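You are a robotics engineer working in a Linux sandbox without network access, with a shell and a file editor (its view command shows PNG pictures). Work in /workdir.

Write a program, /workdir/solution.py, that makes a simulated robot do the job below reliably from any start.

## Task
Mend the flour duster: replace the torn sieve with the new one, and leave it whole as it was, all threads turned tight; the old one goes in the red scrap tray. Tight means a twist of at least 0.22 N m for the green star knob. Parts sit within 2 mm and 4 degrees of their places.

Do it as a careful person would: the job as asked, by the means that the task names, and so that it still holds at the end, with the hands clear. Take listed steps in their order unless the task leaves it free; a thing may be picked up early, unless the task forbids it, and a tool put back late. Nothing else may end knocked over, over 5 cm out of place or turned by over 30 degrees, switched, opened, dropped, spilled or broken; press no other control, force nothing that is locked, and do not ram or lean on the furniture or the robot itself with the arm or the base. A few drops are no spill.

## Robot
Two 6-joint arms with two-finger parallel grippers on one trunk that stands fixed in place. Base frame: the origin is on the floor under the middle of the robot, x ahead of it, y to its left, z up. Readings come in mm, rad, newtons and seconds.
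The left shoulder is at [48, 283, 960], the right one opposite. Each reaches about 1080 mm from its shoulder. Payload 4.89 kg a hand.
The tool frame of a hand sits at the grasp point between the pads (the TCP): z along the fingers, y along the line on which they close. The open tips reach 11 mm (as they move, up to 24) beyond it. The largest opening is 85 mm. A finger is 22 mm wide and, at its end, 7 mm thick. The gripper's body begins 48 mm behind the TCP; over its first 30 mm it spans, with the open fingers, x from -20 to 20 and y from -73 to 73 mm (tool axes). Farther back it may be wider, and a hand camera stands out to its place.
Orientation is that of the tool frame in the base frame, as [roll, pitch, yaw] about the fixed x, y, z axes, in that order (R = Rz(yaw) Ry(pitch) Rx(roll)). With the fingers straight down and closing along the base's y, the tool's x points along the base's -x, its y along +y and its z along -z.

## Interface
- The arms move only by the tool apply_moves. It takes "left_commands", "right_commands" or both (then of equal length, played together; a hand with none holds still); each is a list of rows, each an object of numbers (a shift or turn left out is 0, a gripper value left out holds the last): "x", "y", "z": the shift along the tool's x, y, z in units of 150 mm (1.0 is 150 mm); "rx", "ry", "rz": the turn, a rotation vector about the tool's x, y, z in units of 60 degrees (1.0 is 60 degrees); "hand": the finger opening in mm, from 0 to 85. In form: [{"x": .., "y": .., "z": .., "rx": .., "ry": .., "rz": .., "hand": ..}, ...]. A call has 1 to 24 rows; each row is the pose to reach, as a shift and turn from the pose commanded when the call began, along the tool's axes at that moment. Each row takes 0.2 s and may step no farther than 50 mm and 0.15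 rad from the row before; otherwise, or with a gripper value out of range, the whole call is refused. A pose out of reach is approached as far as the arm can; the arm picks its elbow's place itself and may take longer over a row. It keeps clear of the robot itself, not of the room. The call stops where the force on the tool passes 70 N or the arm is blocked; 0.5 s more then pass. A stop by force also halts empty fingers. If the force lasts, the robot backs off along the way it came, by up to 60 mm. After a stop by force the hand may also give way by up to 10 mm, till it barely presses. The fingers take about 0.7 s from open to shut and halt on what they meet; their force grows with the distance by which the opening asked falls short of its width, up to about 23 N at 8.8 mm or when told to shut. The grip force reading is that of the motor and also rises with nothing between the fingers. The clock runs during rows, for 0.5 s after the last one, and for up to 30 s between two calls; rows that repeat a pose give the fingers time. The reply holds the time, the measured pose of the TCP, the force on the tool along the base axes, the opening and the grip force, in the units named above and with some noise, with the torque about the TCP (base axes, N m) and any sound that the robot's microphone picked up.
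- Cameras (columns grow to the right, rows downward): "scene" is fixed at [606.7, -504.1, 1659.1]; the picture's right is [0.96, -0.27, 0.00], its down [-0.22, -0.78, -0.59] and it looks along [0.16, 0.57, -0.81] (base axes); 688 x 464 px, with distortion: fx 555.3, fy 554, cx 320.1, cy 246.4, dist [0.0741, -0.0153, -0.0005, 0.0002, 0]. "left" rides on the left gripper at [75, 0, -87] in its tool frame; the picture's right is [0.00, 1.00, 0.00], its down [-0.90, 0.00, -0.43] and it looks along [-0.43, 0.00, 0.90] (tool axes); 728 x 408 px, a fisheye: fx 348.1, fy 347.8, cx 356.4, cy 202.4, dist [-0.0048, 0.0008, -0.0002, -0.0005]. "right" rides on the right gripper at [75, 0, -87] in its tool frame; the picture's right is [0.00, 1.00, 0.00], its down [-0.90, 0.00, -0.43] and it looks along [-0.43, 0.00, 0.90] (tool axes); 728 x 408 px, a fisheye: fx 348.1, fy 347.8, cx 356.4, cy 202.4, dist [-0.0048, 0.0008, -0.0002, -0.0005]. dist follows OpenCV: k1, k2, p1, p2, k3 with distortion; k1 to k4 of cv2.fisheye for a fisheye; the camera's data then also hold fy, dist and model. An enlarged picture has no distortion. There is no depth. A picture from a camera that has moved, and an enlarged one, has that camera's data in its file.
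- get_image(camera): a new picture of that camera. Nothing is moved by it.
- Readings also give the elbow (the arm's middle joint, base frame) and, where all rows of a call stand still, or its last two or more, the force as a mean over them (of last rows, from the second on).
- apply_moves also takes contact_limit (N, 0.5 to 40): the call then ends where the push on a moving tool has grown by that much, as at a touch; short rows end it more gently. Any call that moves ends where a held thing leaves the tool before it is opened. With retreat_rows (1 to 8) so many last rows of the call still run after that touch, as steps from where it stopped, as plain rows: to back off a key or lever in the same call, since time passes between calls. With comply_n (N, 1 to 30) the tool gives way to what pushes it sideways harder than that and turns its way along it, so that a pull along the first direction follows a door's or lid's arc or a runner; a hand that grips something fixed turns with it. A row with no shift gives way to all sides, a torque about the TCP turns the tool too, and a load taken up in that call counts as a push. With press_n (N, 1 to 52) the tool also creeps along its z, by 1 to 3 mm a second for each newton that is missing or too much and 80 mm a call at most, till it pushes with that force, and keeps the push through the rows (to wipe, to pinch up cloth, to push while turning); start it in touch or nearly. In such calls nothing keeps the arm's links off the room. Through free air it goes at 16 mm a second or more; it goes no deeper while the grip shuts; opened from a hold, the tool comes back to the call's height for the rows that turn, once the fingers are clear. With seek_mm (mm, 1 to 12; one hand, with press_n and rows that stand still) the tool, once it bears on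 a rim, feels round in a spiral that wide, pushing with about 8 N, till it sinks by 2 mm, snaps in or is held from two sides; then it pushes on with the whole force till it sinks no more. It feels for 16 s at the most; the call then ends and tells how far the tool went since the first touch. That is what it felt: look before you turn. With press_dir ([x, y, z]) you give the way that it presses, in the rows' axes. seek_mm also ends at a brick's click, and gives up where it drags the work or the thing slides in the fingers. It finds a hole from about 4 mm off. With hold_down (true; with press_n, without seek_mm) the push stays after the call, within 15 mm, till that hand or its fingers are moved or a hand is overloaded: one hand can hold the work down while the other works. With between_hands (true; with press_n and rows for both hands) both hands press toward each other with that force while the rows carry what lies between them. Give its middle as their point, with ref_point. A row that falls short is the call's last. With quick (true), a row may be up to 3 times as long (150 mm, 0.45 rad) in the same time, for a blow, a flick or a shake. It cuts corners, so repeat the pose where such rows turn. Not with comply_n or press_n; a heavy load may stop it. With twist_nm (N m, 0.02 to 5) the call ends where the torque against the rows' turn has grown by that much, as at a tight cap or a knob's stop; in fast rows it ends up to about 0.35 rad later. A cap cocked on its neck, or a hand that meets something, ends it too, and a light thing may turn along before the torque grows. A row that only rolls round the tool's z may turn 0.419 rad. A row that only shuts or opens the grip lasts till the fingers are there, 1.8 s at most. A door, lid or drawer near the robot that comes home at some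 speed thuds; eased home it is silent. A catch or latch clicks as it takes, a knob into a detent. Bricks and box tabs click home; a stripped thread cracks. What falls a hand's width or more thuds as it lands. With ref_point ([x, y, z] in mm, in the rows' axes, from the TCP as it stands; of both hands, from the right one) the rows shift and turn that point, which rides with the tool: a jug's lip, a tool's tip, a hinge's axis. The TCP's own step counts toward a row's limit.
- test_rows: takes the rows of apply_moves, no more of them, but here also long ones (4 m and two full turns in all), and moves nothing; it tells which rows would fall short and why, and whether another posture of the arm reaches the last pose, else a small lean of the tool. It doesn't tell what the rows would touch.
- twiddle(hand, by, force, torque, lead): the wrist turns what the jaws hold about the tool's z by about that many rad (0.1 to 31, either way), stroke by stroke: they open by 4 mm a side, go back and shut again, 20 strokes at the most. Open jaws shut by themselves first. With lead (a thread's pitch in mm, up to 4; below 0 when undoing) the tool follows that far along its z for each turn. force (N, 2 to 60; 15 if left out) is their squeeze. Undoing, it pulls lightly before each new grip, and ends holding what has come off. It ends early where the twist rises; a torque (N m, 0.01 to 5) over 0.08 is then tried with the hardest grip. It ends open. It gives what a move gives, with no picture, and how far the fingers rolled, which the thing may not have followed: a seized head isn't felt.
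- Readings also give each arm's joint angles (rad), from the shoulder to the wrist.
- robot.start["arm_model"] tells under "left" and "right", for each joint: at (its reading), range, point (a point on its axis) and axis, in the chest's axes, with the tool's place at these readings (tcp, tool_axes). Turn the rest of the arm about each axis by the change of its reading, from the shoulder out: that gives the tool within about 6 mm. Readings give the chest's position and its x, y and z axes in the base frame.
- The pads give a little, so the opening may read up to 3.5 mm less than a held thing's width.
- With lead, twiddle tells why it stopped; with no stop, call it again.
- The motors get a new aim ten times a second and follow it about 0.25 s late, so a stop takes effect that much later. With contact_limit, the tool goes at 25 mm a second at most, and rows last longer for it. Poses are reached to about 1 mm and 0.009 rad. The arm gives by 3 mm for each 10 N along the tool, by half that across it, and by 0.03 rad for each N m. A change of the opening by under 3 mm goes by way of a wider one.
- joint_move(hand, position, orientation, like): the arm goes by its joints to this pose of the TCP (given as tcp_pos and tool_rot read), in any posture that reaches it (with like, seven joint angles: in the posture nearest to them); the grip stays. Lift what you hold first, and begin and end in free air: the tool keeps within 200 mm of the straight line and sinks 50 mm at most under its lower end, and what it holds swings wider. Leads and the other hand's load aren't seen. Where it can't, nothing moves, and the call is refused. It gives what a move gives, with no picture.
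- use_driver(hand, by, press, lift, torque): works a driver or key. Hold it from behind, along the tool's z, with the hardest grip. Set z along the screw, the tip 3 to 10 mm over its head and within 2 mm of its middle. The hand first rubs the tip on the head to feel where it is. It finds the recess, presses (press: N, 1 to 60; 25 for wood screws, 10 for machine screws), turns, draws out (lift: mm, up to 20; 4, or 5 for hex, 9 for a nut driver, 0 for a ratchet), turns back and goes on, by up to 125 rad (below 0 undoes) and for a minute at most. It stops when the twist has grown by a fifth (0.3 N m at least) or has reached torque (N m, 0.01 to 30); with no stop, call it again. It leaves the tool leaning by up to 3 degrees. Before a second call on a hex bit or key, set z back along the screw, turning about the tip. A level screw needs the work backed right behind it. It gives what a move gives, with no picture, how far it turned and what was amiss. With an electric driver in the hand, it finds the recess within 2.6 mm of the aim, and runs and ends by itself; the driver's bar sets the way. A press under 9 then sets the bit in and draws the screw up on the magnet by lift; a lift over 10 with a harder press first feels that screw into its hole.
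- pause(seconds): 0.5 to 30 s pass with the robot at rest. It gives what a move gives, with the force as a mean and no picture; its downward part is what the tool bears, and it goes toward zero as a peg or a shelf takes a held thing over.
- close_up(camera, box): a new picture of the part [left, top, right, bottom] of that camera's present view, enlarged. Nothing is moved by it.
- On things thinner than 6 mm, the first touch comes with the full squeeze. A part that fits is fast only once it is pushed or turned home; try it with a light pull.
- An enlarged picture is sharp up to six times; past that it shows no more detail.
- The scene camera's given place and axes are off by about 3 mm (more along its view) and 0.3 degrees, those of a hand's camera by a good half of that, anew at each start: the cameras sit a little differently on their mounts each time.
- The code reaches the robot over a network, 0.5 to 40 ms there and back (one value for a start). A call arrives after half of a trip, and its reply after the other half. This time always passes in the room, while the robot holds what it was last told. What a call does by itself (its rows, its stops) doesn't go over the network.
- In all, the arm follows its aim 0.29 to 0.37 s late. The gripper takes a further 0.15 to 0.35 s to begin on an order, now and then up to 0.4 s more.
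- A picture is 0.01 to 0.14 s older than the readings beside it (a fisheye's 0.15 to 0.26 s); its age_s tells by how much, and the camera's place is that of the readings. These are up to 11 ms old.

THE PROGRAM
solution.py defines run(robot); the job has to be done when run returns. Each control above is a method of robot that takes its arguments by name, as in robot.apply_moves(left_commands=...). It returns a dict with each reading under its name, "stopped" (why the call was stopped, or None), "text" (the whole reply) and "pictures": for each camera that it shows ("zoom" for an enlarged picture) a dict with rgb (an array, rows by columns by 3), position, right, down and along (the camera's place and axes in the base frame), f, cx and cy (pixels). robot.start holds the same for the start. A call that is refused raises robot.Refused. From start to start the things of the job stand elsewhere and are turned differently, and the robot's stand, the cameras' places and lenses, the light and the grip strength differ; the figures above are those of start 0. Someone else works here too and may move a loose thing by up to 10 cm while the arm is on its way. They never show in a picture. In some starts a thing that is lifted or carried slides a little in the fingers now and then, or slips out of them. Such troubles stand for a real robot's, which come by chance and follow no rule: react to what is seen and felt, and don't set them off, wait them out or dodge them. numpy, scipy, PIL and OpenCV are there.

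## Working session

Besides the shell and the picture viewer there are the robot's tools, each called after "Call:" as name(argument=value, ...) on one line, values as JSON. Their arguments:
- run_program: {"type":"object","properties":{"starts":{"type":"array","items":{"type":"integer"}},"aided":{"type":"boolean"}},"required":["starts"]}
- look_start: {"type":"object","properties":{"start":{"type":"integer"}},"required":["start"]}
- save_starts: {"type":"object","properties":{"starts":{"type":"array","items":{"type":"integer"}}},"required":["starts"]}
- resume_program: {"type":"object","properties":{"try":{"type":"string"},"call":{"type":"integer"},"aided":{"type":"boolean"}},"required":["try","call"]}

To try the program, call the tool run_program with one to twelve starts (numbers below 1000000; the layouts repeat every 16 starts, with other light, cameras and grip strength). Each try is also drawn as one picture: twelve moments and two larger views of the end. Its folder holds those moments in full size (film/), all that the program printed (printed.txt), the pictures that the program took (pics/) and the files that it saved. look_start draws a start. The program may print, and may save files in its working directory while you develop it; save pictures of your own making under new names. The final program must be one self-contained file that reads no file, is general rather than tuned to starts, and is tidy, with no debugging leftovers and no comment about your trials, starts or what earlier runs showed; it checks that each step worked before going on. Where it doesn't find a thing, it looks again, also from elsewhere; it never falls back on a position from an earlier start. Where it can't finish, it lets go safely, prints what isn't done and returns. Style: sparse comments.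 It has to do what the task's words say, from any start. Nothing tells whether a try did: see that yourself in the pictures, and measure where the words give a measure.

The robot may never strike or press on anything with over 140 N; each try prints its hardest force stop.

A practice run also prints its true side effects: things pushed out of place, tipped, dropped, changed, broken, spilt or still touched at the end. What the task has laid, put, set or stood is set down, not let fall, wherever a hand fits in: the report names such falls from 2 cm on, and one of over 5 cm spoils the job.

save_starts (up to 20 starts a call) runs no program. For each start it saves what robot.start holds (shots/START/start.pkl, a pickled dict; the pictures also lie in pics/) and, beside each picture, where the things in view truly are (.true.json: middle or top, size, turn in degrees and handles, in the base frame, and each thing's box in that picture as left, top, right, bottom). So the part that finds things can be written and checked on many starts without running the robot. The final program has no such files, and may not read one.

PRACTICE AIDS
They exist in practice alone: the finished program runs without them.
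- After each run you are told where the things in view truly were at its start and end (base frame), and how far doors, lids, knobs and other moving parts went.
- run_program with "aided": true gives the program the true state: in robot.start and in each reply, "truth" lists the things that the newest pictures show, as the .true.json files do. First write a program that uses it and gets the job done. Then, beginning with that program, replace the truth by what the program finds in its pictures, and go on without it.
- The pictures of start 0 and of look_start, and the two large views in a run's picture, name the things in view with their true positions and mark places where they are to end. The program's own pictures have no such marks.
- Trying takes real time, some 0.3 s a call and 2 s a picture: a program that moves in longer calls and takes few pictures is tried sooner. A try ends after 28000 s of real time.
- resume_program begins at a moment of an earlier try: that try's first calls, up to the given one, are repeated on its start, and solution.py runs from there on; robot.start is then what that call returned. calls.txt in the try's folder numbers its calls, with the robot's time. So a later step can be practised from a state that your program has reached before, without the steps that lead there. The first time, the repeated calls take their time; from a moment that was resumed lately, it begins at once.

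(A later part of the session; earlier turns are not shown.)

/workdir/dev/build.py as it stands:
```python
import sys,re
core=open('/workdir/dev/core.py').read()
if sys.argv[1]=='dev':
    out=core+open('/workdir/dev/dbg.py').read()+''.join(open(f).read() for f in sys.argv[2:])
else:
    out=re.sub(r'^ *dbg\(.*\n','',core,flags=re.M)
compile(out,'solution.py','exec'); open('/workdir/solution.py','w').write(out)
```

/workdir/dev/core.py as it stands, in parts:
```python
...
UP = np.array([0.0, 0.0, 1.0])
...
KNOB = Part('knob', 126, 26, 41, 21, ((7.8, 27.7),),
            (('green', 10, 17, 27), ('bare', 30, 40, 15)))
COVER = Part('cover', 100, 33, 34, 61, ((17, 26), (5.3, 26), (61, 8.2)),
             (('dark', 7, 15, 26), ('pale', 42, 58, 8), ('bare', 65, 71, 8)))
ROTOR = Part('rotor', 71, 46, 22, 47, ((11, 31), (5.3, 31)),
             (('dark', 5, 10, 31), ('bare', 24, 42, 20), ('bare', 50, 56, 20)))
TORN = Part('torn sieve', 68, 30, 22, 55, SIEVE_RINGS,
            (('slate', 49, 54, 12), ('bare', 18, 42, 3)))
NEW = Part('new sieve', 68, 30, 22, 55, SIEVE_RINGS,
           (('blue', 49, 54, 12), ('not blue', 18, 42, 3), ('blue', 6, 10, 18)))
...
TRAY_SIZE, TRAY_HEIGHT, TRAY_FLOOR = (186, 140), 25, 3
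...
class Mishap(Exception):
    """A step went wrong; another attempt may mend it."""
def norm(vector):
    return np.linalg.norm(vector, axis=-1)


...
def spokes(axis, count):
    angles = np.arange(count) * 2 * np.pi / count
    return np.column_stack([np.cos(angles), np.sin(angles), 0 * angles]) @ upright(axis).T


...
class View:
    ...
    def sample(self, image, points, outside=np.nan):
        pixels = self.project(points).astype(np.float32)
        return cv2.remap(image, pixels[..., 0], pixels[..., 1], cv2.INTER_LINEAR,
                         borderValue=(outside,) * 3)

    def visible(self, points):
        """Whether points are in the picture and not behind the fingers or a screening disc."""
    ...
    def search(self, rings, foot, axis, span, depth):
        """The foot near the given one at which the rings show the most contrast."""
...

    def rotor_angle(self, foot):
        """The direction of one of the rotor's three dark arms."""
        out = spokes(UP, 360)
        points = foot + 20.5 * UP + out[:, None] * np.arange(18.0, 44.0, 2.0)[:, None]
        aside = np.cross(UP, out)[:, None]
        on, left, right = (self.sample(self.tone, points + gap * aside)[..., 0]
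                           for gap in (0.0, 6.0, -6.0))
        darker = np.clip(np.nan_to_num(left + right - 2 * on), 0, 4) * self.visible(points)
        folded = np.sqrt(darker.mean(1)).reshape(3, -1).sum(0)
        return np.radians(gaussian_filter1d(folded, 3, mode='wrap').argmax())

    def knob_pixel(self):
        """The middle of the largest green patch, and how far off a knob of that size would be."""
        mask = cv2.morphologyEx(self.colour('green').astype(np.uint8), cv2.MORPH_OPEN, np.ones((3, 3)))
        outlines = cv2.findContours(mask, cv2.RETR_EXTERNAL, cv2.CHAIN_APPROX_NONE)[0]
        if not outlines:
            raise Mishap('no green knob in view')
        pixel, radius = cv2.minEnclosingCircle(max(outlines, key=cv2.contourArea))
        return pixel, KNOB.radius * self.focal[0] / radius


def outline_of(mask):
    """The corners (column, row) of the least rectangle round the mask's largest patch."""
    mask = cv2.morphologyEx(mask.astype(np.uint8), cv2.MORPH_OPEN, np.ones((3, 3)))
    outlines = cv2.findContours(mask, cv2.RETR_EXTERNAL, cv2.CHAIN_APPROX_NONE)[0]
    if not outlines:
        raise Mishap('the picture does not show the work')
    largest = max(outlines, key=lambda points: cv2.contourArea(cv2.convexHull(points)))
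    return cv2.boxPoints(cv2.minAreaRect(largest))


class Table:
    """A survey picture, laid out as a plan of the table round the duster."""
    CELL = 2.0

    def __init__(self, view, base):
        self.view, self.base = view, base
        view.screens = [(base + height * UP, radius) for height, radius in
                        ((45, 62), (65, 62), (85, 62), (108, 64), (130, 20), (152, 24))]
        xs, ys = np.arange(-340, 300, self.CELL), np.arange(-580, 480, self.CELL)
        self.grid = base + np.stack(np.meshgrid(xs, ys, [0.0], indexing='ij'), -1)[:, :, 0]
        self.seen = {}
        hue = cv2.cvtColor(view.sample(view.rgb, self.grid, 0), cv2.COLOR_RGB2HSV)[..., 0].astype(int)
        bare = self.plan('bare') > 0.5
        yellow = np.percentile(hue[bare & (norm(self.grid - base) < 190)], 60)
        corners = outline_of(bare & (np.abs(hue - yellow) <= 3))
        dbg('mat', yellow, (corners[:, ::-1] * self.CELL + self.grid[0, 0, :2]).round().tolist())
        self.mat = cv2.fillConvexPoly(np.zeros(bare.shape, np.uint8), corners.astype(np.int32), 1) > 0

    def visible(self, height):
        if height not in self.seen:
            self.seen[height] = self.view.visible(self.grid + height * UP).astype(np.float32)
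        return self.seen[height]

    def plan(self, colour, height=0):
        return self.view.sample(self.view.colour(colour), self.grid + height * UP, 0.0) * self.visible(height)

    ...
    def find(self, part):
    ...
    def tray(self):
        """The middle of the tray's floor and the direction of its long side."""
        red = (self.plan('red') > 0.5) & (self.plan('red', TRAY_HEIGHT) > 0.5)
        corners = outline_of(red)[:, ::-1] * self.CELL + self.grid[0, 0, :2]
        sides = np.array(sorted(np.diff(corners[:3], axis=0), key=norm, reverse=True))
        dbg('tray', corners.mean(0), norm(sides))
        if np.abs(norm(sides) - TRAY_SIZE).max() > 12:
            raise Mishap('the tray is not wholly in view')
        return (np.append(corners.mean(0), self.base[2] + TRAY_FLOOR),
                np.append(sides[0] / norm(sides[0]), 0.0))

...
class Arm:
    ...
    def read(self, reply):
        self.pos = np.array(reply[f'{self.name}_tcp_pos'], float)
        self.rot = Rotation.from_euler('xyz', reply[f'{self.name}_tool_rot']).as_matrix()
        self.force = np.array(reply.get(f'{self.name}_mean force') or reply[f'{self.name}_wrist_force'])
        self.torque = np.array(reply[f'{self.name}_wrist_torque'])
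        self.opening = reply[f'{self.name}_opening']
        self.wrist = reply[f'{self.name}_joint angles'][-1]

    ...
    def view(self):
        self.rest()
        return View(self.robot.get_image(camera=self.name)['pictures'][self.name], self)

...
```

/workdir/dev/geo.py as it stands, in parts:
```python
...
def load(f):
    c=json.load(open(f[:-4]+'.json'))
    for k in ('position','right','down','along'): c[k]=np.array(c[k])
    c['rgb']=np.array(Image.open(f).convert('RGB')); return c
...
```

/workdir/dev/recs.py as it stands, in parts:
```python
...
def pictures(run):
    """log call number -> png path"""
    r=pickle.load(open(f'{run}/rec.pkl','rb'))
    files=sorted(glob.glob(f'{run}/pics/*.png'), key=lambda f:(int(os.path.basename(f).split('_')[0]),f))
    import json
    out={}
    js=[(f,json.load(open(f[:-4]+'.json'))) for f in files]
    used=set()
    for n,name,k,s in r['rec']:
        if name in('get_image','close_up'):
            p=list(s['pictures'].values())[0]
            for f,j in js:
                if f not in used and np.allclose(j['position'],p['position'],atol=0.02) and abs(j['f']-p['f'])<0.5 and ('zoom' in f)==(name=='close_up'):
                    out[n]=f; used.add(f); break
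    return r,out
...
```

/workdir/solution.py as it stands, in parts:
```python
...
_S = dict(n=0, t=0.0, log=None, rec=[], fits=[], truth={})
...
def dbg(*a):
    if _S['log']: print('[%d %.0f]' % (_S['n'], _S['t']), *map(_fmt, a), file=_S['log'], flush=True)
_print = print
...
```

```bash
cd /workdir && grep -h ">> twiddle" runs/018_start*/log.txt | cut -c1-600; grep -h "find rotor\|find torn\|find cover\|find knob\|calibrated" runs/017_start*/log.txt | cut -c1-120 | head -40; grep -h "EXP \(knob\|cover\)" runs/018_start*/log.txt | cut -c1-260 | head -60
```

```text
[135 191]    >> twiddle ['fingers rolled: 0.698', 'strokes: 2', 'stopped: the twist at the wrist rose to the torque asked for']
[132 191]    >> twiddle ['fingers rolled: 0.681', 'strokes: 2', 'stopped: the twist at the wrist rose to the torque asked for']
[137 201]    >> twiddle ['fingers rolled: 0.663', 'strokes: 2', 'stopped: the twist at the wrist rose to the torque asked for']
[145 202]    >> twiddle ['fingers rolled: 0.681', 'strokes: 2', 'stopped: the twist at the wrist rose to the torque asked for']
[25 34] calibrated [780.08 128.56 750.05   0.78  -1.51  -1.04  -4.08   1.17   0.86] 0.087
[153 240] find torn sieve [830.28 248.34 750.05] 0.244
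[22 31] calibrated [820.85 105.25 750.09  -0.85   0.1    2.52  -0.64   3.47   1.81] 0.071
[154 243] find torn sieve [874.38 221.52 750.09] 0.269
[173 274] find torn sieve [848.72 233.38 750.09] 0.284
[194 307] find torn sieve [840.47 229.34 750.09] 0.247
[213 339] find torn sieve [882.45 221.24 750.09] 0.266
[230 369] find torn sieve [876.44 219.54 750.09] 0.274
[249 401] find torn sieve [846.73 237.69 750.09] 0.286
[269 434] find torn sieve [838.5  231.47 750.09] 0.230
[22 32] calibrated [900.84 312.01 749.68  -0.37   0.28   0.85  -0.93   3.45   2.28] 0.079
[140 225] find torn sieve [896.53 427.7  749.68] 0.261
[25 34] calibrated [830.37 304.62 750.28   1.53  -0.79  -1.34  -2.08  -0.38  -3.36] 0.086
[189 275] find torn sieve [879.93 418.84 750.28] 0.270
[215 309] find torn sieve [878.25  38.82 750.28] 0.637
[253 354] find rotor [750.01 528.65 750.28] 0.844
[294 400] find cover [892.22 502.82 750.28] 0.996
[329 439] find knob [698.17 454.1  750.28] 0.994
[192 306] EXP knob (0, 0) [ -0.02   0.29 144.88] 5 [  0.23  -0.12 133.38]
[199 313] EXP knob (0.8, 0) [  0.6   -0.25 145.08] 5 [  0.5   -0.05 133.58]
[206 320] EXP knob (0, -0.8) [  0.02  -1.15 145.08] 5 [  0.5    0.03 132.88]
[223 338] EXP knob (-1.5, 0) [ -1.47  -0.89 145.19] 5 [ -1.07   0.41 141.49] 12 [ -1.07   0.21 141.49] sank [  0.59  -0.14 134.11] [ 8.3 -1.2  1.2] circle [  0.59  -0.14 134.11]
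[239 354] EXP knob (0, 1.5) [ -0.78   0.86 145.99] 5 [ -0.58   0.56 141.09] 12 [ -1.53   0.46 133.09]
[258 377] EXP knob (1.6, -1.6) [  1.74  -1.78 144.68] 5 [  1.54  -1.68 141.18] 12 [  1.54  -1.78 141.18] sank [  1.46  -0.63 141.19] [0.  1.8 6.4] circle [  1.51  -0.83 141.29] sank [  1.55  -0.84 141.19] [0.4 2.1 5.1] circle [  1.57  -1.04 141.3 ]
[272 396] EXP knob (-2.2, -2.2) [ -1.8   -1.73 145.09] 5 [ -2.5   -2.53 141.39] 12 [ -2.5   -2.48 141.39] sank [ -2.58  -1.23 141.39] [-1.6  1.9  5.9] circle [ -2.18  -1.73 141.49] sank [ -2.23  -1.51 141.4 ] [-1.8  1.9  6.7] circle [ -1.98  -1.93 141.19]
[307 438] EXP cover (0, 0) [  0.3   -0.19 145.19] 5 [ 0.67 -0.03 99.7 ]
[316 451] EXP cover (0.8, 0) [  0.61   0.83 145.1 ] 5 [ 0.81  0.1  99.7 ]
[324 463] EXP cover (0, -0.8) [ -0.36  -0.99 145.2 ] 5 [ 0.34 -0.99 99.8 ]
[329 472] EXP cover (-1.5, 0) [ -1.13   0.36 144.8 ] 5 [-1.13  0.36 99.8 ]
[336 484] EXP cover (0, 1.5) [ -0.39   1.41 144.7 ] 5 [-0.46  0.71 99.5 ]
[343 497] EXP cover (1.6, -1.6) [  1.3   -1.73 144.4 ] 5 [  0.76  -1.63 115.6 ] 12 [  0.7   -1.63 115.3 ] sank [ -0.1   -0.9  101.71] [-1.9  4.1 -0.6] circle [ -0.1   -0.9  101.71]
[355 516] EXP cover (-2.2, -2.2) [ -2.35  -2.19 145.2 ] 5 [ -2.25  -1.79 135.4 ] 12 [ -1.58  -1.96 134.3 ] sank [ -1.08  -1.19 115.3 ] [ 2.1  3.4 -0.1] circle [ -0.21  -0.69 103.9 ] sank [-0.61 -0.36 98.8 ] [1.2 5.1 5.4] circle [-0.61 -0.36 98.8 ]
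[199 312] EXP knob (0, 0) [  0.19  -0.8  143.6 ] 5 [ -0.47  -0.01 133.4 ]
[214 326] EXP knob (0.8, 0) [  0.46  -0.15 145.6 ] 5 [  0.38   0.15 133.6 ]
[223 335] EXP knob (0, -0.8) [ -0.2   -0.86 145.9 ] 5 [  0.5    0.08 133.4 ]
[238 352] EXP knob (-1.5, 0) [ -1.24   0.03 145.58] 5 [ -2.24  -0.52 142.39] 12 [ -2.14  -0.87 142.28] sank [ -0.76   0.48 133.88] [2.  1.6 7.4] circle [ -0.76   0.48 133.88]
[254 366] EXP knob (0, 1.5) [ -0.28   0.47 145.39] 5 [ -0.28   1.07 141.69] 12 [ -0.41   0.25 133.78]
[271 388] EXP knob (1.6, -1.6) [  1.78  -1.79 145.39] 5 [  1.98  -1.89 142.39] 12 [  1.96  -1.99 142.29] sank [  2.08  -1.95 142.29] [-1.3  2.2  5.3] circle [  2.16  -2.09 142.29] sank [  2.28  -1.15 142.29] [-1.2  1.6  6.2] circle [  2.76  -2.19 142.09]
[284 406] EXP knob (-2.2, -2.2) [ -2.35  -2.15 144.59] 5 [ -1.71  -2.95 142.19] 12 [ -1.81  -2.95 142.19] sank [ -1.77  -1.91 142.19] [-0.8  3.9  7.9] circle [ -1.53  -3.05 142.19] sank [ -1.27  -2.11 142.09] [-0.4  2.   6. ] circle [ -1.15  -2.45 142.09]
[321 449] EXP cover (0, 0) [  0.65   0.24 145.7 ] 5 [  0.75  -0.26 100.1 ]
[332 466] EXP cover (0.8, 0) [  0.61   0.26 144.91] 5 [  1.41   0.66 115.81] 12 [  0.84   0.29 114.8 ] sank [ 0.24  0.39 99.8 ] [-1.2 -0.8  2.4] circle [ 0.24  0.39 99.8 ]
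[340 478] EXP cover (0, -0.8) [ -0.26  -0.83 144.8 ] 5 [-0.29 -0.99 99.8 ]
[351 494] EXP cover (-1.5, 0) [ -1.94  -0.17 145.  ] 5 [ -1.37  -1.07 115.9 ] 12 [ -1.34  -0.2  115.1 ] sank [-0.91 -0.2  99.8 ] [-0.9  2.3  7.2] circle [-0.91 -0.2  99.8 ]
[360 507] EXP cover (0, 1.5) [ -0.46   1.55 144.7 ] 5 [ -0.06   1.31 115.4 ] 12 [-0.29  0.41 99.7 ]
[372 525] EXP cover (1.6, -1.6) [  1.83  -1.86 146.7 ] 5 [  1.33  -1.76 135.4 ] 12 [  1.33  -1.16 115.8 ] sank [  0.4  -0.4 102.7] [-4.4  1.5  0.4] circle [ 0.53 -0.3  99.7 ]
[382 541] EXP cover (-2.2, -2.2) [ -2.14  -2.52 144.6 ] 5 [ -1.28  -1.38 115.8 ] 12 [ -1.11  -0.81 115.3 ] sank [-0.51  0.35 99.7 ] [0.  1.1 3.6] circle [-0.51  0.35 99.7 ]
[197 320] EXP knob (0, 0) [  0.07   0.35 144.4 ] 5 [ -0.13   0.03 134.  ]
[205 328] EXP knob (0.8, 0) [  0.54  -0.03 145.  ] 5 [  0.1   -0.13 141.3 ] 12 [ -0.45  -0.3  134.  ]
[220 342] EXP knob (0, -0.8) [ -0.06  -1.33 144.8 ] 5 [  0.4   -0.24 134.5 ]
[231 355] EXP knob (-1.5, 0) [ -1.23  -0.39 144.8 ] 5 [ -1.37  -0.41 142.5 ] 12 [  0.03  -0.11 136.9 ] sank [  0.4   -0.27 134.2 ] [4.  0.3 7. ] circle [  0.4   -0.27 134.2 ]
[245 369] EXP knob (0, 1.5) [  0.25   1.28 145.4 ] 5 [  0.01   0.78 142.1 ] 12 [ -0.69   0.16 134.3 ]
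[269 397] EXP knob (1.6, -1.6) [  1.85  -1.53 145.2 ] 5 [  2.35  -1.83 142.4 ] 12 [  2.35  -1.93 142.4 ] sank [  1.8   -0.58 142.7 ] [-1.1  1.6  6.5] circle [  1.95  -0.87 142.7 ] sank [  2.2   -0.68 142.7 ] [-0.7  2.3  5.2] circle [  2.15  -0.7  142.7 ]
[283 416] EXP knob (-2.2, -2.2) [ -2.15  -2.82 144.2 ] 5 [ -2.24  -2.72 142.6 ] 12 [ -2.78  -2.52 142.6 ] sank [ -2.64  -1.05 142.5 ] [-1.3  2.2  5.5] circle [ -2.53  -1.23 142.6 ] sank [ -2.67  -1.14 142.5 ] [0.  2.4 5.5] circle [ -2.64  -1.43 142.6 ]
[208 324] EXP knob (0, 0) [  0.23  -0.24 145.8 ] 5 [ -0.67  -0.84 140.8 ] 12 [  0.23   0.01 140.2 ] sank [  0.92   0.27 132.5 ] [3.1 0.  5.3] circle [  0.92   0.27 132.5 ]
[223 341] EXP knob (0.8, 0) [  0.8   0.  144.3] 5 [  1.1   0.1 141.2] 12 [  1.1   0.  141.2] sank [  0.91  -0.41 132.5 ] [-2.5  2.4  5.6] circle [  0.91  -0.41 132.5 ]
[238 355] EXP knob (0, -0.8) [  0.84  -1.01 145.6 ] 5 [  0.54  -0.42 132.6 ]
[255 373] EXP knob (-1.5, 0) [ -1.5    0.14 144.8 ] 5 [ -0.56   0.84 141.2 ] 12 [  0.04   0.24 138.6 ] sank [  0.19  -0.3  132.7 ] [ 1.6 -2.7  6.1] circle [  0.19  -0.3  132.7 ]
[272 392] EXP knob (0, 1.5) [  0.47   2.13 145.3 ] 5 [  0.97   1.93 141.4 ] 12 [  0.72   1.93 141.4 ] sank [ -0.33  -0.22 132.4 ] [ 0.9 -5.   6.7] circle [ -0.33  -0.22 132.4 ]
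[288 410] EXP knob (1.6, -1.6) [  1.82  -1.14 145.1 ] 5 [  0.92  -1.64 141.2 ] 12 [  0.42  -1.14 141.1 ] sank [  0.08   0.38 132.99] [-3.5  5.5  6.4] circle [  0.08   0.38 132.99]
[307 433] EXP knob (-2.2, -2.2) [ -1.83  -2.   145.2 ] 5 [ -2.33  -2.82 141.3 ] 12 [ -2.13  -2.72 141.3 ] sank [ -1.48  -1.7  141.5 ] [-1.4  1.3  5.7] circle [ -1.52  -1.87 141.5 ] sank [ -1.67  -1.83 141.5 ] [-1.7  2.7  6.3] circle [ -1.72  -2.5  141.4 ]
[344 479] EXP cover (0, 0) [  0.15  -0.28 144.6 ] 5 [  0.65  -1.88 116.  ] 12 [  0.55  -1.78 115.9 ] sank [-0.02 -0.38 99.6 ] [-0.5  2.6  6.1] circle [-0.02 -0.38 99.6 ]
[351 490] EXP cover (0.8, 0) [  0.55   0.27 144.5 ] 5 [ 0.35 -0.76 99.6 ]
[360 503] EXP cover (0, -0.8) [ -0.14  -1.62 145.5 ] 5 [ 0.57 -0.85 99.7 ]
[368 515] EXP cover (-1.5, 0) [ -1.54   0.12 144.1 ] 5 [ -0.18   0.05 114.  ] 12 [ 0.09  0.32 99.8 ]
[379 532] EXP cover (0, 1.5) [  0.21   1.76 145.5 ] 5 [ -0.29   1.6  115.7 ] 12 [ -0.29   1.66 115.7 ] sank [  0.08   0.76 106.4 ] [ 2.8 -2.5  0.1] circle [ -0.09   0.5  102.01]
[386 543] EXP cover (1.6, -1.6) [  1.63  -1.9  145.1 ] 5 [  1.53  -0.4  115.1 ] 12 [ 0.83 -0.5  99.6 ]
[395 562] EXP cover (-2.2, -2.2) [ -1.79  -2.28 145.  ] 5 [ -1.79  -1.18 117.4 ] 12 [ -1.56  -1.37 115.5 ] sank [ -1.09  -0.51 111.8 ] [ 5.2  2.6 -1. ] circle [ -0.79  -0.74 107.49] sank [-0.79 -0.67 99.4 ] [3.  4.3 4.7] circle [-0.79 -0.67 99.4 ]
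```

```bash
cd /workdir && cp dev/core.py dev/core_v1.py && python - <<'E'
import re
p='/workdir/dev/core.py'; s=open(p).read()
def rep(a,b,n=1):
    global s
    assert s.count(a)==n,(s.count(a),a)
    s=s.replace(a,b)
rep(s[s.index("    def rotor_angle(self, foot):"):s.index("    def knob_pixel(self):")],
'''    def rotor_angle(self, foot):
        """The direction of one of the rotor's three arms, from the edges of their top faces."""
        out = spokes(UP, 360)
        points = foot + 20.5 * UP + out[:, None] * np.arange(18.0, 44.0)[:, None]
        aside = np.cross(UP, out)[:, None]
        strips = [self.sample(self.tone, points + gap * aside) for gap in (-4.5, -2.2, 2.2, 4.5)]
        left, inner, right = np.minimum(np.nan_to_num(norm(np.diff(strips, axis=0))), 2.0)
        score = ((left + right - 2 * inner) * self.visible(points)).mean(1).reshape(3, -1).sum(0)
        return np.radians(gaussian_filter1d(score, 1.5, mode='wrap').argmax())

''')
rep(s[s.index("def outline_of(mask):"):s.index("class Table:")],
'''def box_round(mask, bridge=1):
    """The least rectangle round the mask's largest patch, as a mask and as corners (row, column)."""
    mask = cv2.morphologyEx(mask.astype(np.uint8), cv2.MORPH_OPEN, np.ones((3, 3)))
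    mask = cv2.morphologyEx(mask, cv2.MORPH_CLOSE, np.ones((bridge, bridge)))
    outlines = cv2.findContours(mask, cv2.RETR_EXTERNAL, cv2.CHAIN_APPROX_NONE)[0]
    if not outlines:
        raise Mishap('the picture does not show the work')
    largest = max(outlines, key=lambda points: cv2.contourArea(cv2.convexHull(points)))
    corners = cv2.boxPoints(cv2.minAreaRect(largest))
    return cv2.fillConvexPoly(0 * mask, corners.round().astype(np.int32), 1) > 0, corners[:, ::-1]


''')
rep("((45, 62), (65, 62), (85, 62), (108, 64), (130, 20), (152, 24))]","((20, 92), (45, 72), (65, 62), (85, 62), (108, 64), (130, 20), (152, 24))]")
rep(s[s.index("        corners = outline_of(bare &"):s.index("    def visible(self, height):")],
'''        self.mat, corners = box_round(bare & (np.abs(hue - yellow) <= 3))
        dbg('mat', yellow, (corners * self.CELL + self.grid[0, 0, :2]).round().tolist())

''')
rep('''        red = (self.plan('red') > 0.5) & (self.plan('red', TRAY_HEIGHT) > 0.5)
        corners = outline_of(red)[:, ::-1] * self.CELL + self.grid[0, 0, :2]
''','''        bottom, top = (box_round(self.plan('red', height) > 0.5, 15)[0] for height in (0, TRAY_HEIGHT))
        corners = box_round(bottom & top)[1] * self.CELL + self.grid[0, 0, :2]
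''')
open(p,'w').write(s)
E
python dev/build.py dev; cat > /tmp/t4.py <<'E'
import sys,re,pickle; sys.path[:0]=['/workdir','/workdir/dev']
import solution as S, numpy as np, cv2, recs
from solution import *
import io
for run in sys.argv[1:]:
    log=open(run+'/log.txt').read()
    base=np.array(re.search(r'calibrated \[([^\]]*)\]',log).group(1).split()[:3],float)
    r=pickle.load(open(run+'/rec.pkl','rb'))
    for n in [int(x) for x in re.findall(r'\[(\d+) \d+\] mat ',log)]:
        tr=[x for x in r['rec'] if x[0]==n][0][3].get('truth') or []
        T={t['name']:t.get('centre',t.get('top')) for t in tr}
        t=Table(recs.view(S,run,n),base); S._S['log']=o=io.StringIO()
        try: t.tray()
        except Mishap as m: S._print(m,file=o)
        for p in (NEW,TORN,KNOB,COVER,ROTOR): t.find(p)
        S._S['log']=None
        L=[re.sub(r'\s+',' ',re.sub(r'\.\d+ ',' ',l[6:].replace('find ','').replace(' sieve',''))) for l in o.getvalue().split('\n')]
        S._print(run[5:],n,T.get('red scrap tray',[0,0])[:2],' | '.join(re.sub(r' 7\d\d\.?\d*\s*\]',']',l) for l in L))
E
python /tmp/t4.py runs/017_start{0,1,9,12} runs/018_start{2,3,5,7} | cut -c1-230
```

```text
017_start0 28 [873.0, -173.0] tray [ 874 -175.44] [180. 136.] | new [700 -67] 0.922 | torn [740 20] 0.120 | knob [1070 -61] 0.000 | cover [ 556 -401] 0.180 | rotor [700 142] 0.537 | 
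017_start0 99 [873.0, -173.0] tray [ 874 -175.44] [180. 136.] | new [698 -67] 0.930 | torn [742 18] 0.125 | knob [656 270] 0.996 | cover [ 552 -401] 0.173 | rotor [696 138] 0.534 | 
017_start0 128 [873.0, -173.0] tray [ 873 -175.44] [180. 138.] | new [698 -67] 0.903 | torn [822 248] 0.285 | knob [658 270] 0.990 | cover [848 322] 0.997 | rotor [700 142] 0.515 | 
017_start0 153 [873.0, -173.0] tray [ 873 -175.44] [180. 138.] | new [698 -67] 0.920 | torn [828 248] 0.272 | knob [658 270] 0.991 | cover [848 322] 0.998 | rotor [720 336] 0.869 | 
017_start0 180 [873.0, -173.0] tray [ 873 -175.44] [180. 138.] | new [700 -67] 0.920 | torn [ 870 -195] 0.621 | knob [658 270] 0.991 | cover [848 322] 0.999 | rotor [720 336] 0.865 | 
017_start0 185 [873.0, -173.0] tray [ 873 -174.44] [182. 138.] | new [700 -69] 0.916 | torn [ 870 -195] 0.689 | knob [658 268] 0.994 | cover [848 322] 0.999 | rotor [720 336] 0.851 | 
017_start0 190 [873.0, -173.0] tray [ 873 -176.44] [178. 138.] | new [700 -67] 0.919 | torn [ 870 -195] 0.592 | knob [658 270] 0.994 | cover [846 322] 0.986 | rotor [720 340] 0.873 | 
017_start0 195 [873.0, -173.0] tray [ 873 -175.44] [180. 134.] | new [698 -67] 0.903 | torn [ 870 -195] 0.572 | knob [658 270] 0.987 | cover [846 322] 0.989 | rotor [718 338] 0.859 | 
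017_start0 200 [873.0, -173.0] tray [ 875 -175.44] [180. 138.] | new [698 -67] 0.909 | torn [ 870 -195] 0.616 | knob [658 270] 0.988 | cover [848 322] 0.997 | rotor [718 338] 0.861 | 
017_start0 205 [873.0, -173.0] tray [ 873 -174.44] [182. 138.] | new [700 -69] 0.899 | torn [ 870 -195] 0.681 | knob [658 268] 0.990 | cover [848 322] 0.999 | rotor [720 338] 0.851 | 
017_start1 25 [920.0, -190.0] tray [ 921 -191.75] [182. 138.] | new [ 704 -218] 0.927 | torn [ 762 -140] 0.078 | knob [1094 47] 0.000 | cover [1042 181] 0.139 | rotor [736 105] 0.503 | 
017_start1 87 [920.0, -190.0] tray [ 921 -191.75] [182. 138.] | new [ 704 -218] 0.923 | torn [ 696 -122] 0.076 | knob [702 253] 0.997 | cover [1042 181] 0.147 | rotor [738 109] 0.489 | 
017_start1 112 [920.0, -190.0] tray [ 921 -191.75] [182. 138.] | new [ 702 -216] 0.932 | torn [868 225] 0.298 | knob [702 253] 0.992 | cover [888 303] 0.999 | rotor [738 109] 0.505 | 
017_start1 127 [920.0, -190.0] tray [ 921 -190.75] [184. 138.] | new [ 704 -218] 0.962 | torn [846 237] 0.295 | knob [702 253] 0.999 | cover [888 305] 0.999 | rotor [736 101] 0.570 | 
017_start1 154 [920.0, -190.0] tray [ 921 -191.75] [182. 138.] | new [ 704 -218] 0.934 | torn [864 225] 0.294 | knob [702 253] 0.993 | cover [888 303] 0.998 | rotor [716 -22] 0.873 | 
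017_start1 173 [920.0, -190.0] tray [ 921 -190.75] [184. 138.] | new [ 704 -218] 0.965 | torn [840 237] 0.300 | knob [702 253] 0.989 | cover [888 303] 0.999 | rotor [718 -24] 0.873 | 
017_start1 194 [920.0, -190.0] tray [ 922 -193.75] [182. 140.] | new [ 704 -216] 0.884 | torn [860 227] 0.255 | knob [702 253] 0.994 | cover [888 303] 0.995 | rotor [720 -18] 0.859 | 
017_start1 213 [920.0, -190.0] tray [ 920 -191.75] [182. 136.] | new [ 702 -216] 0.901 | torn [862 225] 0.296 | knob [702 253] 0.992 | cover [882 301] 0.627 | rotor [716 -22] 0.863 | 
017_start1 230 [920.0, -190.0] tray [ 921 -191.75] [182. 138.] | new [ 704 -218] 0.932 | torn [864 225] 0.298 | knob [702 253] 0.991 | cover [888 305] 0.997 | rotor [718 -22] 0.874 | 
017_start1 249 [920.0, -190.0] tray [ 921 -190.75] [184. 138.] | new [ 704 -218] 0.973 | torn [840 237] 0.303 | knob [702 253] 0.995 | cover [888 305] 1.000 | rotor [720 -24] 0.864 | 
017_start1 269 [920.0, -190.0] tray [ 921 -192.75] [180. 138.] | new [ 704 -216] 0.886 | torn [854 227] 0.254 | knob [702 253] 0.993 | cover [888 303] 0.998 | rotor [720 -18] 0.857 | 
017_start9 28 [875.0, 25.0] tray [877 23.62] [182. 138.] | new [668 146] 0.954 | torn [754 190] 0.104 | knob [1070 -173] 0.000 | cover [1032 110] 0.185 | rotor [758 344] 0.559 | 
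017_start9 92 [875.0, 25.0] tray [876 23.62] [182. 140.] | new [668 146] 0.938 | torn [752 190] 0.100 | knob [696 454] 0.992 | cover [1034 112] 0.181 | rotor [758 344] 0.555 | 
017_start9 121 [875.0, 25.0] tray [877 23.62] [182. 138.] | new [668 144] 0.956 | torn [868 424] 0.290 | knob [696 454] 0.991 | cover [892 502] 0.997 | rotor [758 344] 0.554 | 
017_start9 142 [875.0, 25.0] tray [874 23.62] [186. 140.] | new [668 144] 0.945 | torn [836 448] 0.263 | knob [696 452] 0.989 | cover [890 502] 0.998 | rotor [848 228] 0.574 | 
017_start9 162 [875.0, 25.0] tray [877 21.62] [182. 138.] | new [668 146] 0.955 | torn [880 420] 0.247 | knob [698 454] 0.992 | cover [892 504] 1.000 | rotor [758 348] 0.543 | 
017_start9 189 [875.0, 25.0] tray [876 23.62] [182. 140.] | new [668 146] 0.951 | torn [870 424] 0.292 | knob [696 454] 0.992 | cover [892 504] 0.996 | rotor [754 530] 0.849 | 
017_start9 215 [875.0, 25.0] tray [876 23.62] [182. 140.] | new [668 144] 0.944 | torn [876 40] 0.628 | knob [696 452] 0.992 | cover [892 504] 0.997 | rotor [754 530] 0.852 | 
017_start9 218 [875.0, 25.0] tray [876 23.62] [182. 140.] | new [668 144] 0.943 | torn [876 40] 0.625 | knob [696 454] 0.989 | cover [892 504] 0.994 | rotor [754 530] 0.851 | 
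017_start9 253 [875.0, 25.0] tray [876 23.62] [182. 140.] | new [ 490 -275] 0.000 | torn [876 40] 0.635 | knob [696 454] 0.985 | cover [892 504] 0.999 | rotor [752 530] 0.845 | 
017_start9 294 [875.0, 25.0] tray [876 23.62] [182. 140.] | new [ 490 -275] -0.000 | torn [876 40] 0.640 | knob [696 454] 0.994 | cover [892 504] 0.995 | rotor [758 346] 0.544 | 
017_start9 329 [875.0, 25.0] tray [876 23.62] [182. 140.] | new [ 490 -275] 0.000 | torn [876 40] 0.632 | knob [696 454] 0.994 | cover [1034 108] 0.180 | rotor [758 346] 0.562 | 
017_start12 25 [973.0, 16.0] tray [972 13.01] [182. 132.] | new [780 26] 0.896 | torn [752 88] 0.191 | knob [1168 94] 0.000 | cover [646 454] 0.224 | rotor [842 370] 0.517 | 
017_start12 87 [973.0, 16.0] tray [970 14.01] [180. 132.] | new [780 26] 0.908 | torn [800 88] 0.179 | knob [768 460] 0.998 | cover [648 456] 0.211 | rotor [844 374] 0.509 | 
017_start12 112 [973.0, 16.0] tray [970 13.01] [182. 132.] | new [780 24] 0.913 | torn [902 426] 0.287 | knob [766 460] 0.998 | cover [904 510] 0.977 | rotor [836 358] 0.497 | 
017_start12 135 [973.0, 16.0] tray [971 13.01] [182. 134.] | new [780 24] 0.926 | torn [900 428] 0.285 | knob [768 460] 0.994 | cover [906 510] 0.982 | rotor [760 214] 0.780 | 
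017_start12 140 [973.0, 16.0] tray [973 15.01] [186. 138.] | new [780 24] 0.929 | torn [876 436] 0.310 | knob [766 460] 0.976 | cover [906 510] 0.995 | rotor [764 212] 0.839 | 
017_start12 165 [973.0, 16.0] tray [973 15.01] [186. 138.] | new [780 24] 0.952 | torn [974 30] 0.625 | knob [766 460] 0.978 | cover [906 510] 0.995 | rotor [764 212] 0.842 | 
017_start12 170 [973.0, 16.0] tray [973 12.01] [180. 138.] | new [780 26] 0.877 | torn [974 28] 0.496 | knob [766 462] 0.997 | cover [904 510] 0.954 | rotor [764 216] 0.831 | 
017_start12 175 [973.0, 16.0] tray [976 92.43] [139 48.84] | ay is not wholly in view | new [778 26] 0.867 | torn [896 428] 0.289 | knob [766 460] 0.992 | cover [646 530] 0.186 | rotor [758 216] 0.635 | 
017_start12 180 [973.0, 16.0] tray [970 13.01] [182. 136.] | new [778 26] 0.898 | torn [974 28] 0.292 | knob [766 460] 0.995 | cover [904 510] 0.975 | rotor [760 216] 0.756 | 
017_start12 185 [973.0, 16.0] tray [972 15.01] [186. 140.] | new [780 24] 0.943 | torn [974 30] 0.626 | knob [768 460] 0.981 | cover [906 510] 0.992 | rotor [764 212] 0.843 | 
018_start2 28 [878.0, -131.0] tray [ 880 -133.57] [182. 140.] | new [670 -54] 0.961 | torn [714 31] 0.109 | knob [1070 -320] 0.000 | cover [1028 77] 0.116 | rotor [686 175] 0.528 | 
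018_start2 140 [878.0, -131.0] tray [ 879 -133.57] [182. 138.] | new [670 -56] 0.965 | torn [758 -34] 0.129 | knob [1072 -82] 0.000 | cover [584 527] 0.173 | rotor [694 149] 0.553 | 
018_start2 289 [879.0, -130.0] tray [ 880 -132.57] [184. 140.] | new [670 -54] 0.954 | torn [758 -34] 0.136 | knob [658 299] 0.998 | cover [584 525] 0.171 | rotor [694 149] 0.555 | 
018_start3 25 [925.0, -125.0] tray [ 926 -125.89] [182. 140.] | new [ 768 -176] 0.924 | torn [ 722 -120] 0.192 | knob [1118 -136] 0.000 | cover [610 433] 0.159 | rotor [746 125] 0.515 | 
018_start3 137 [925.0, -125.0] tray [ 926 -124.89] [184. 136.] | new [ 768 -176] 0.914 | torn [ 710 -128] 0.190 | knob [1116 -118] 0.000 | cover [604 467] 0.162 | rotor [746 125] 0.510 | 
018_start3 301 [925.0, -125.0] tray [ 928 -125.89] [182. 140.] | new [ 768 -176] 0.917 | torn [ 706 -148] 0.190 | knob [712 267] 0.996 | cover [604 465] 0.161 | rotor [744 125] 0.510 | 
018_start5 28 [920.0, -56.0] tray [920 -58.35] [182. 136.] | new [764 22] 0.920 | torn [804 110] 0.101 | knob [1004 144] 0.000 | cover [598 608] 0.263 | rotor [748 242] 0.597 | 
018_start5 142 [920.0, -56.0] tray [920 -59.35] [184. 136.] | new [764 22] 0.920 | torn [808 108] 0.085 | knob [1114 24] 0.000 | cover [628 416] 0.249 | rotor [748 244] 0.600 | 
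018_start7 28 [877.0, -154.0] tray [ 878 -156.47] [182. 140.] | new [ 682 -187] 0.925 | torn [ 646 -131] 0.087 | knob [ 764 -383] 0.000 | cover [1028 194] 0.321 | rotor [660 192] 0.607 | 
018_start7 150 [877.0, -154.0] tray [ 879 -158.47] [182. 138.] | new [ 682 -187] 0.938 | torn [674 -93] 0.082 | knob [740 -11] 0.000 | cover [1028 198] 0.304 | rotor [660 192] 0.610 | 
018_start7 324 [879.0, -156.0] tray [ 881 -160.47] [182. 138.] | new [ 684 -189] 0.947 | torn [ 660 -127] 0.088 | knob [662 300] 0.991 | cover [1028 196] 0.292 | rotor [662 190] 0.615 | 
```

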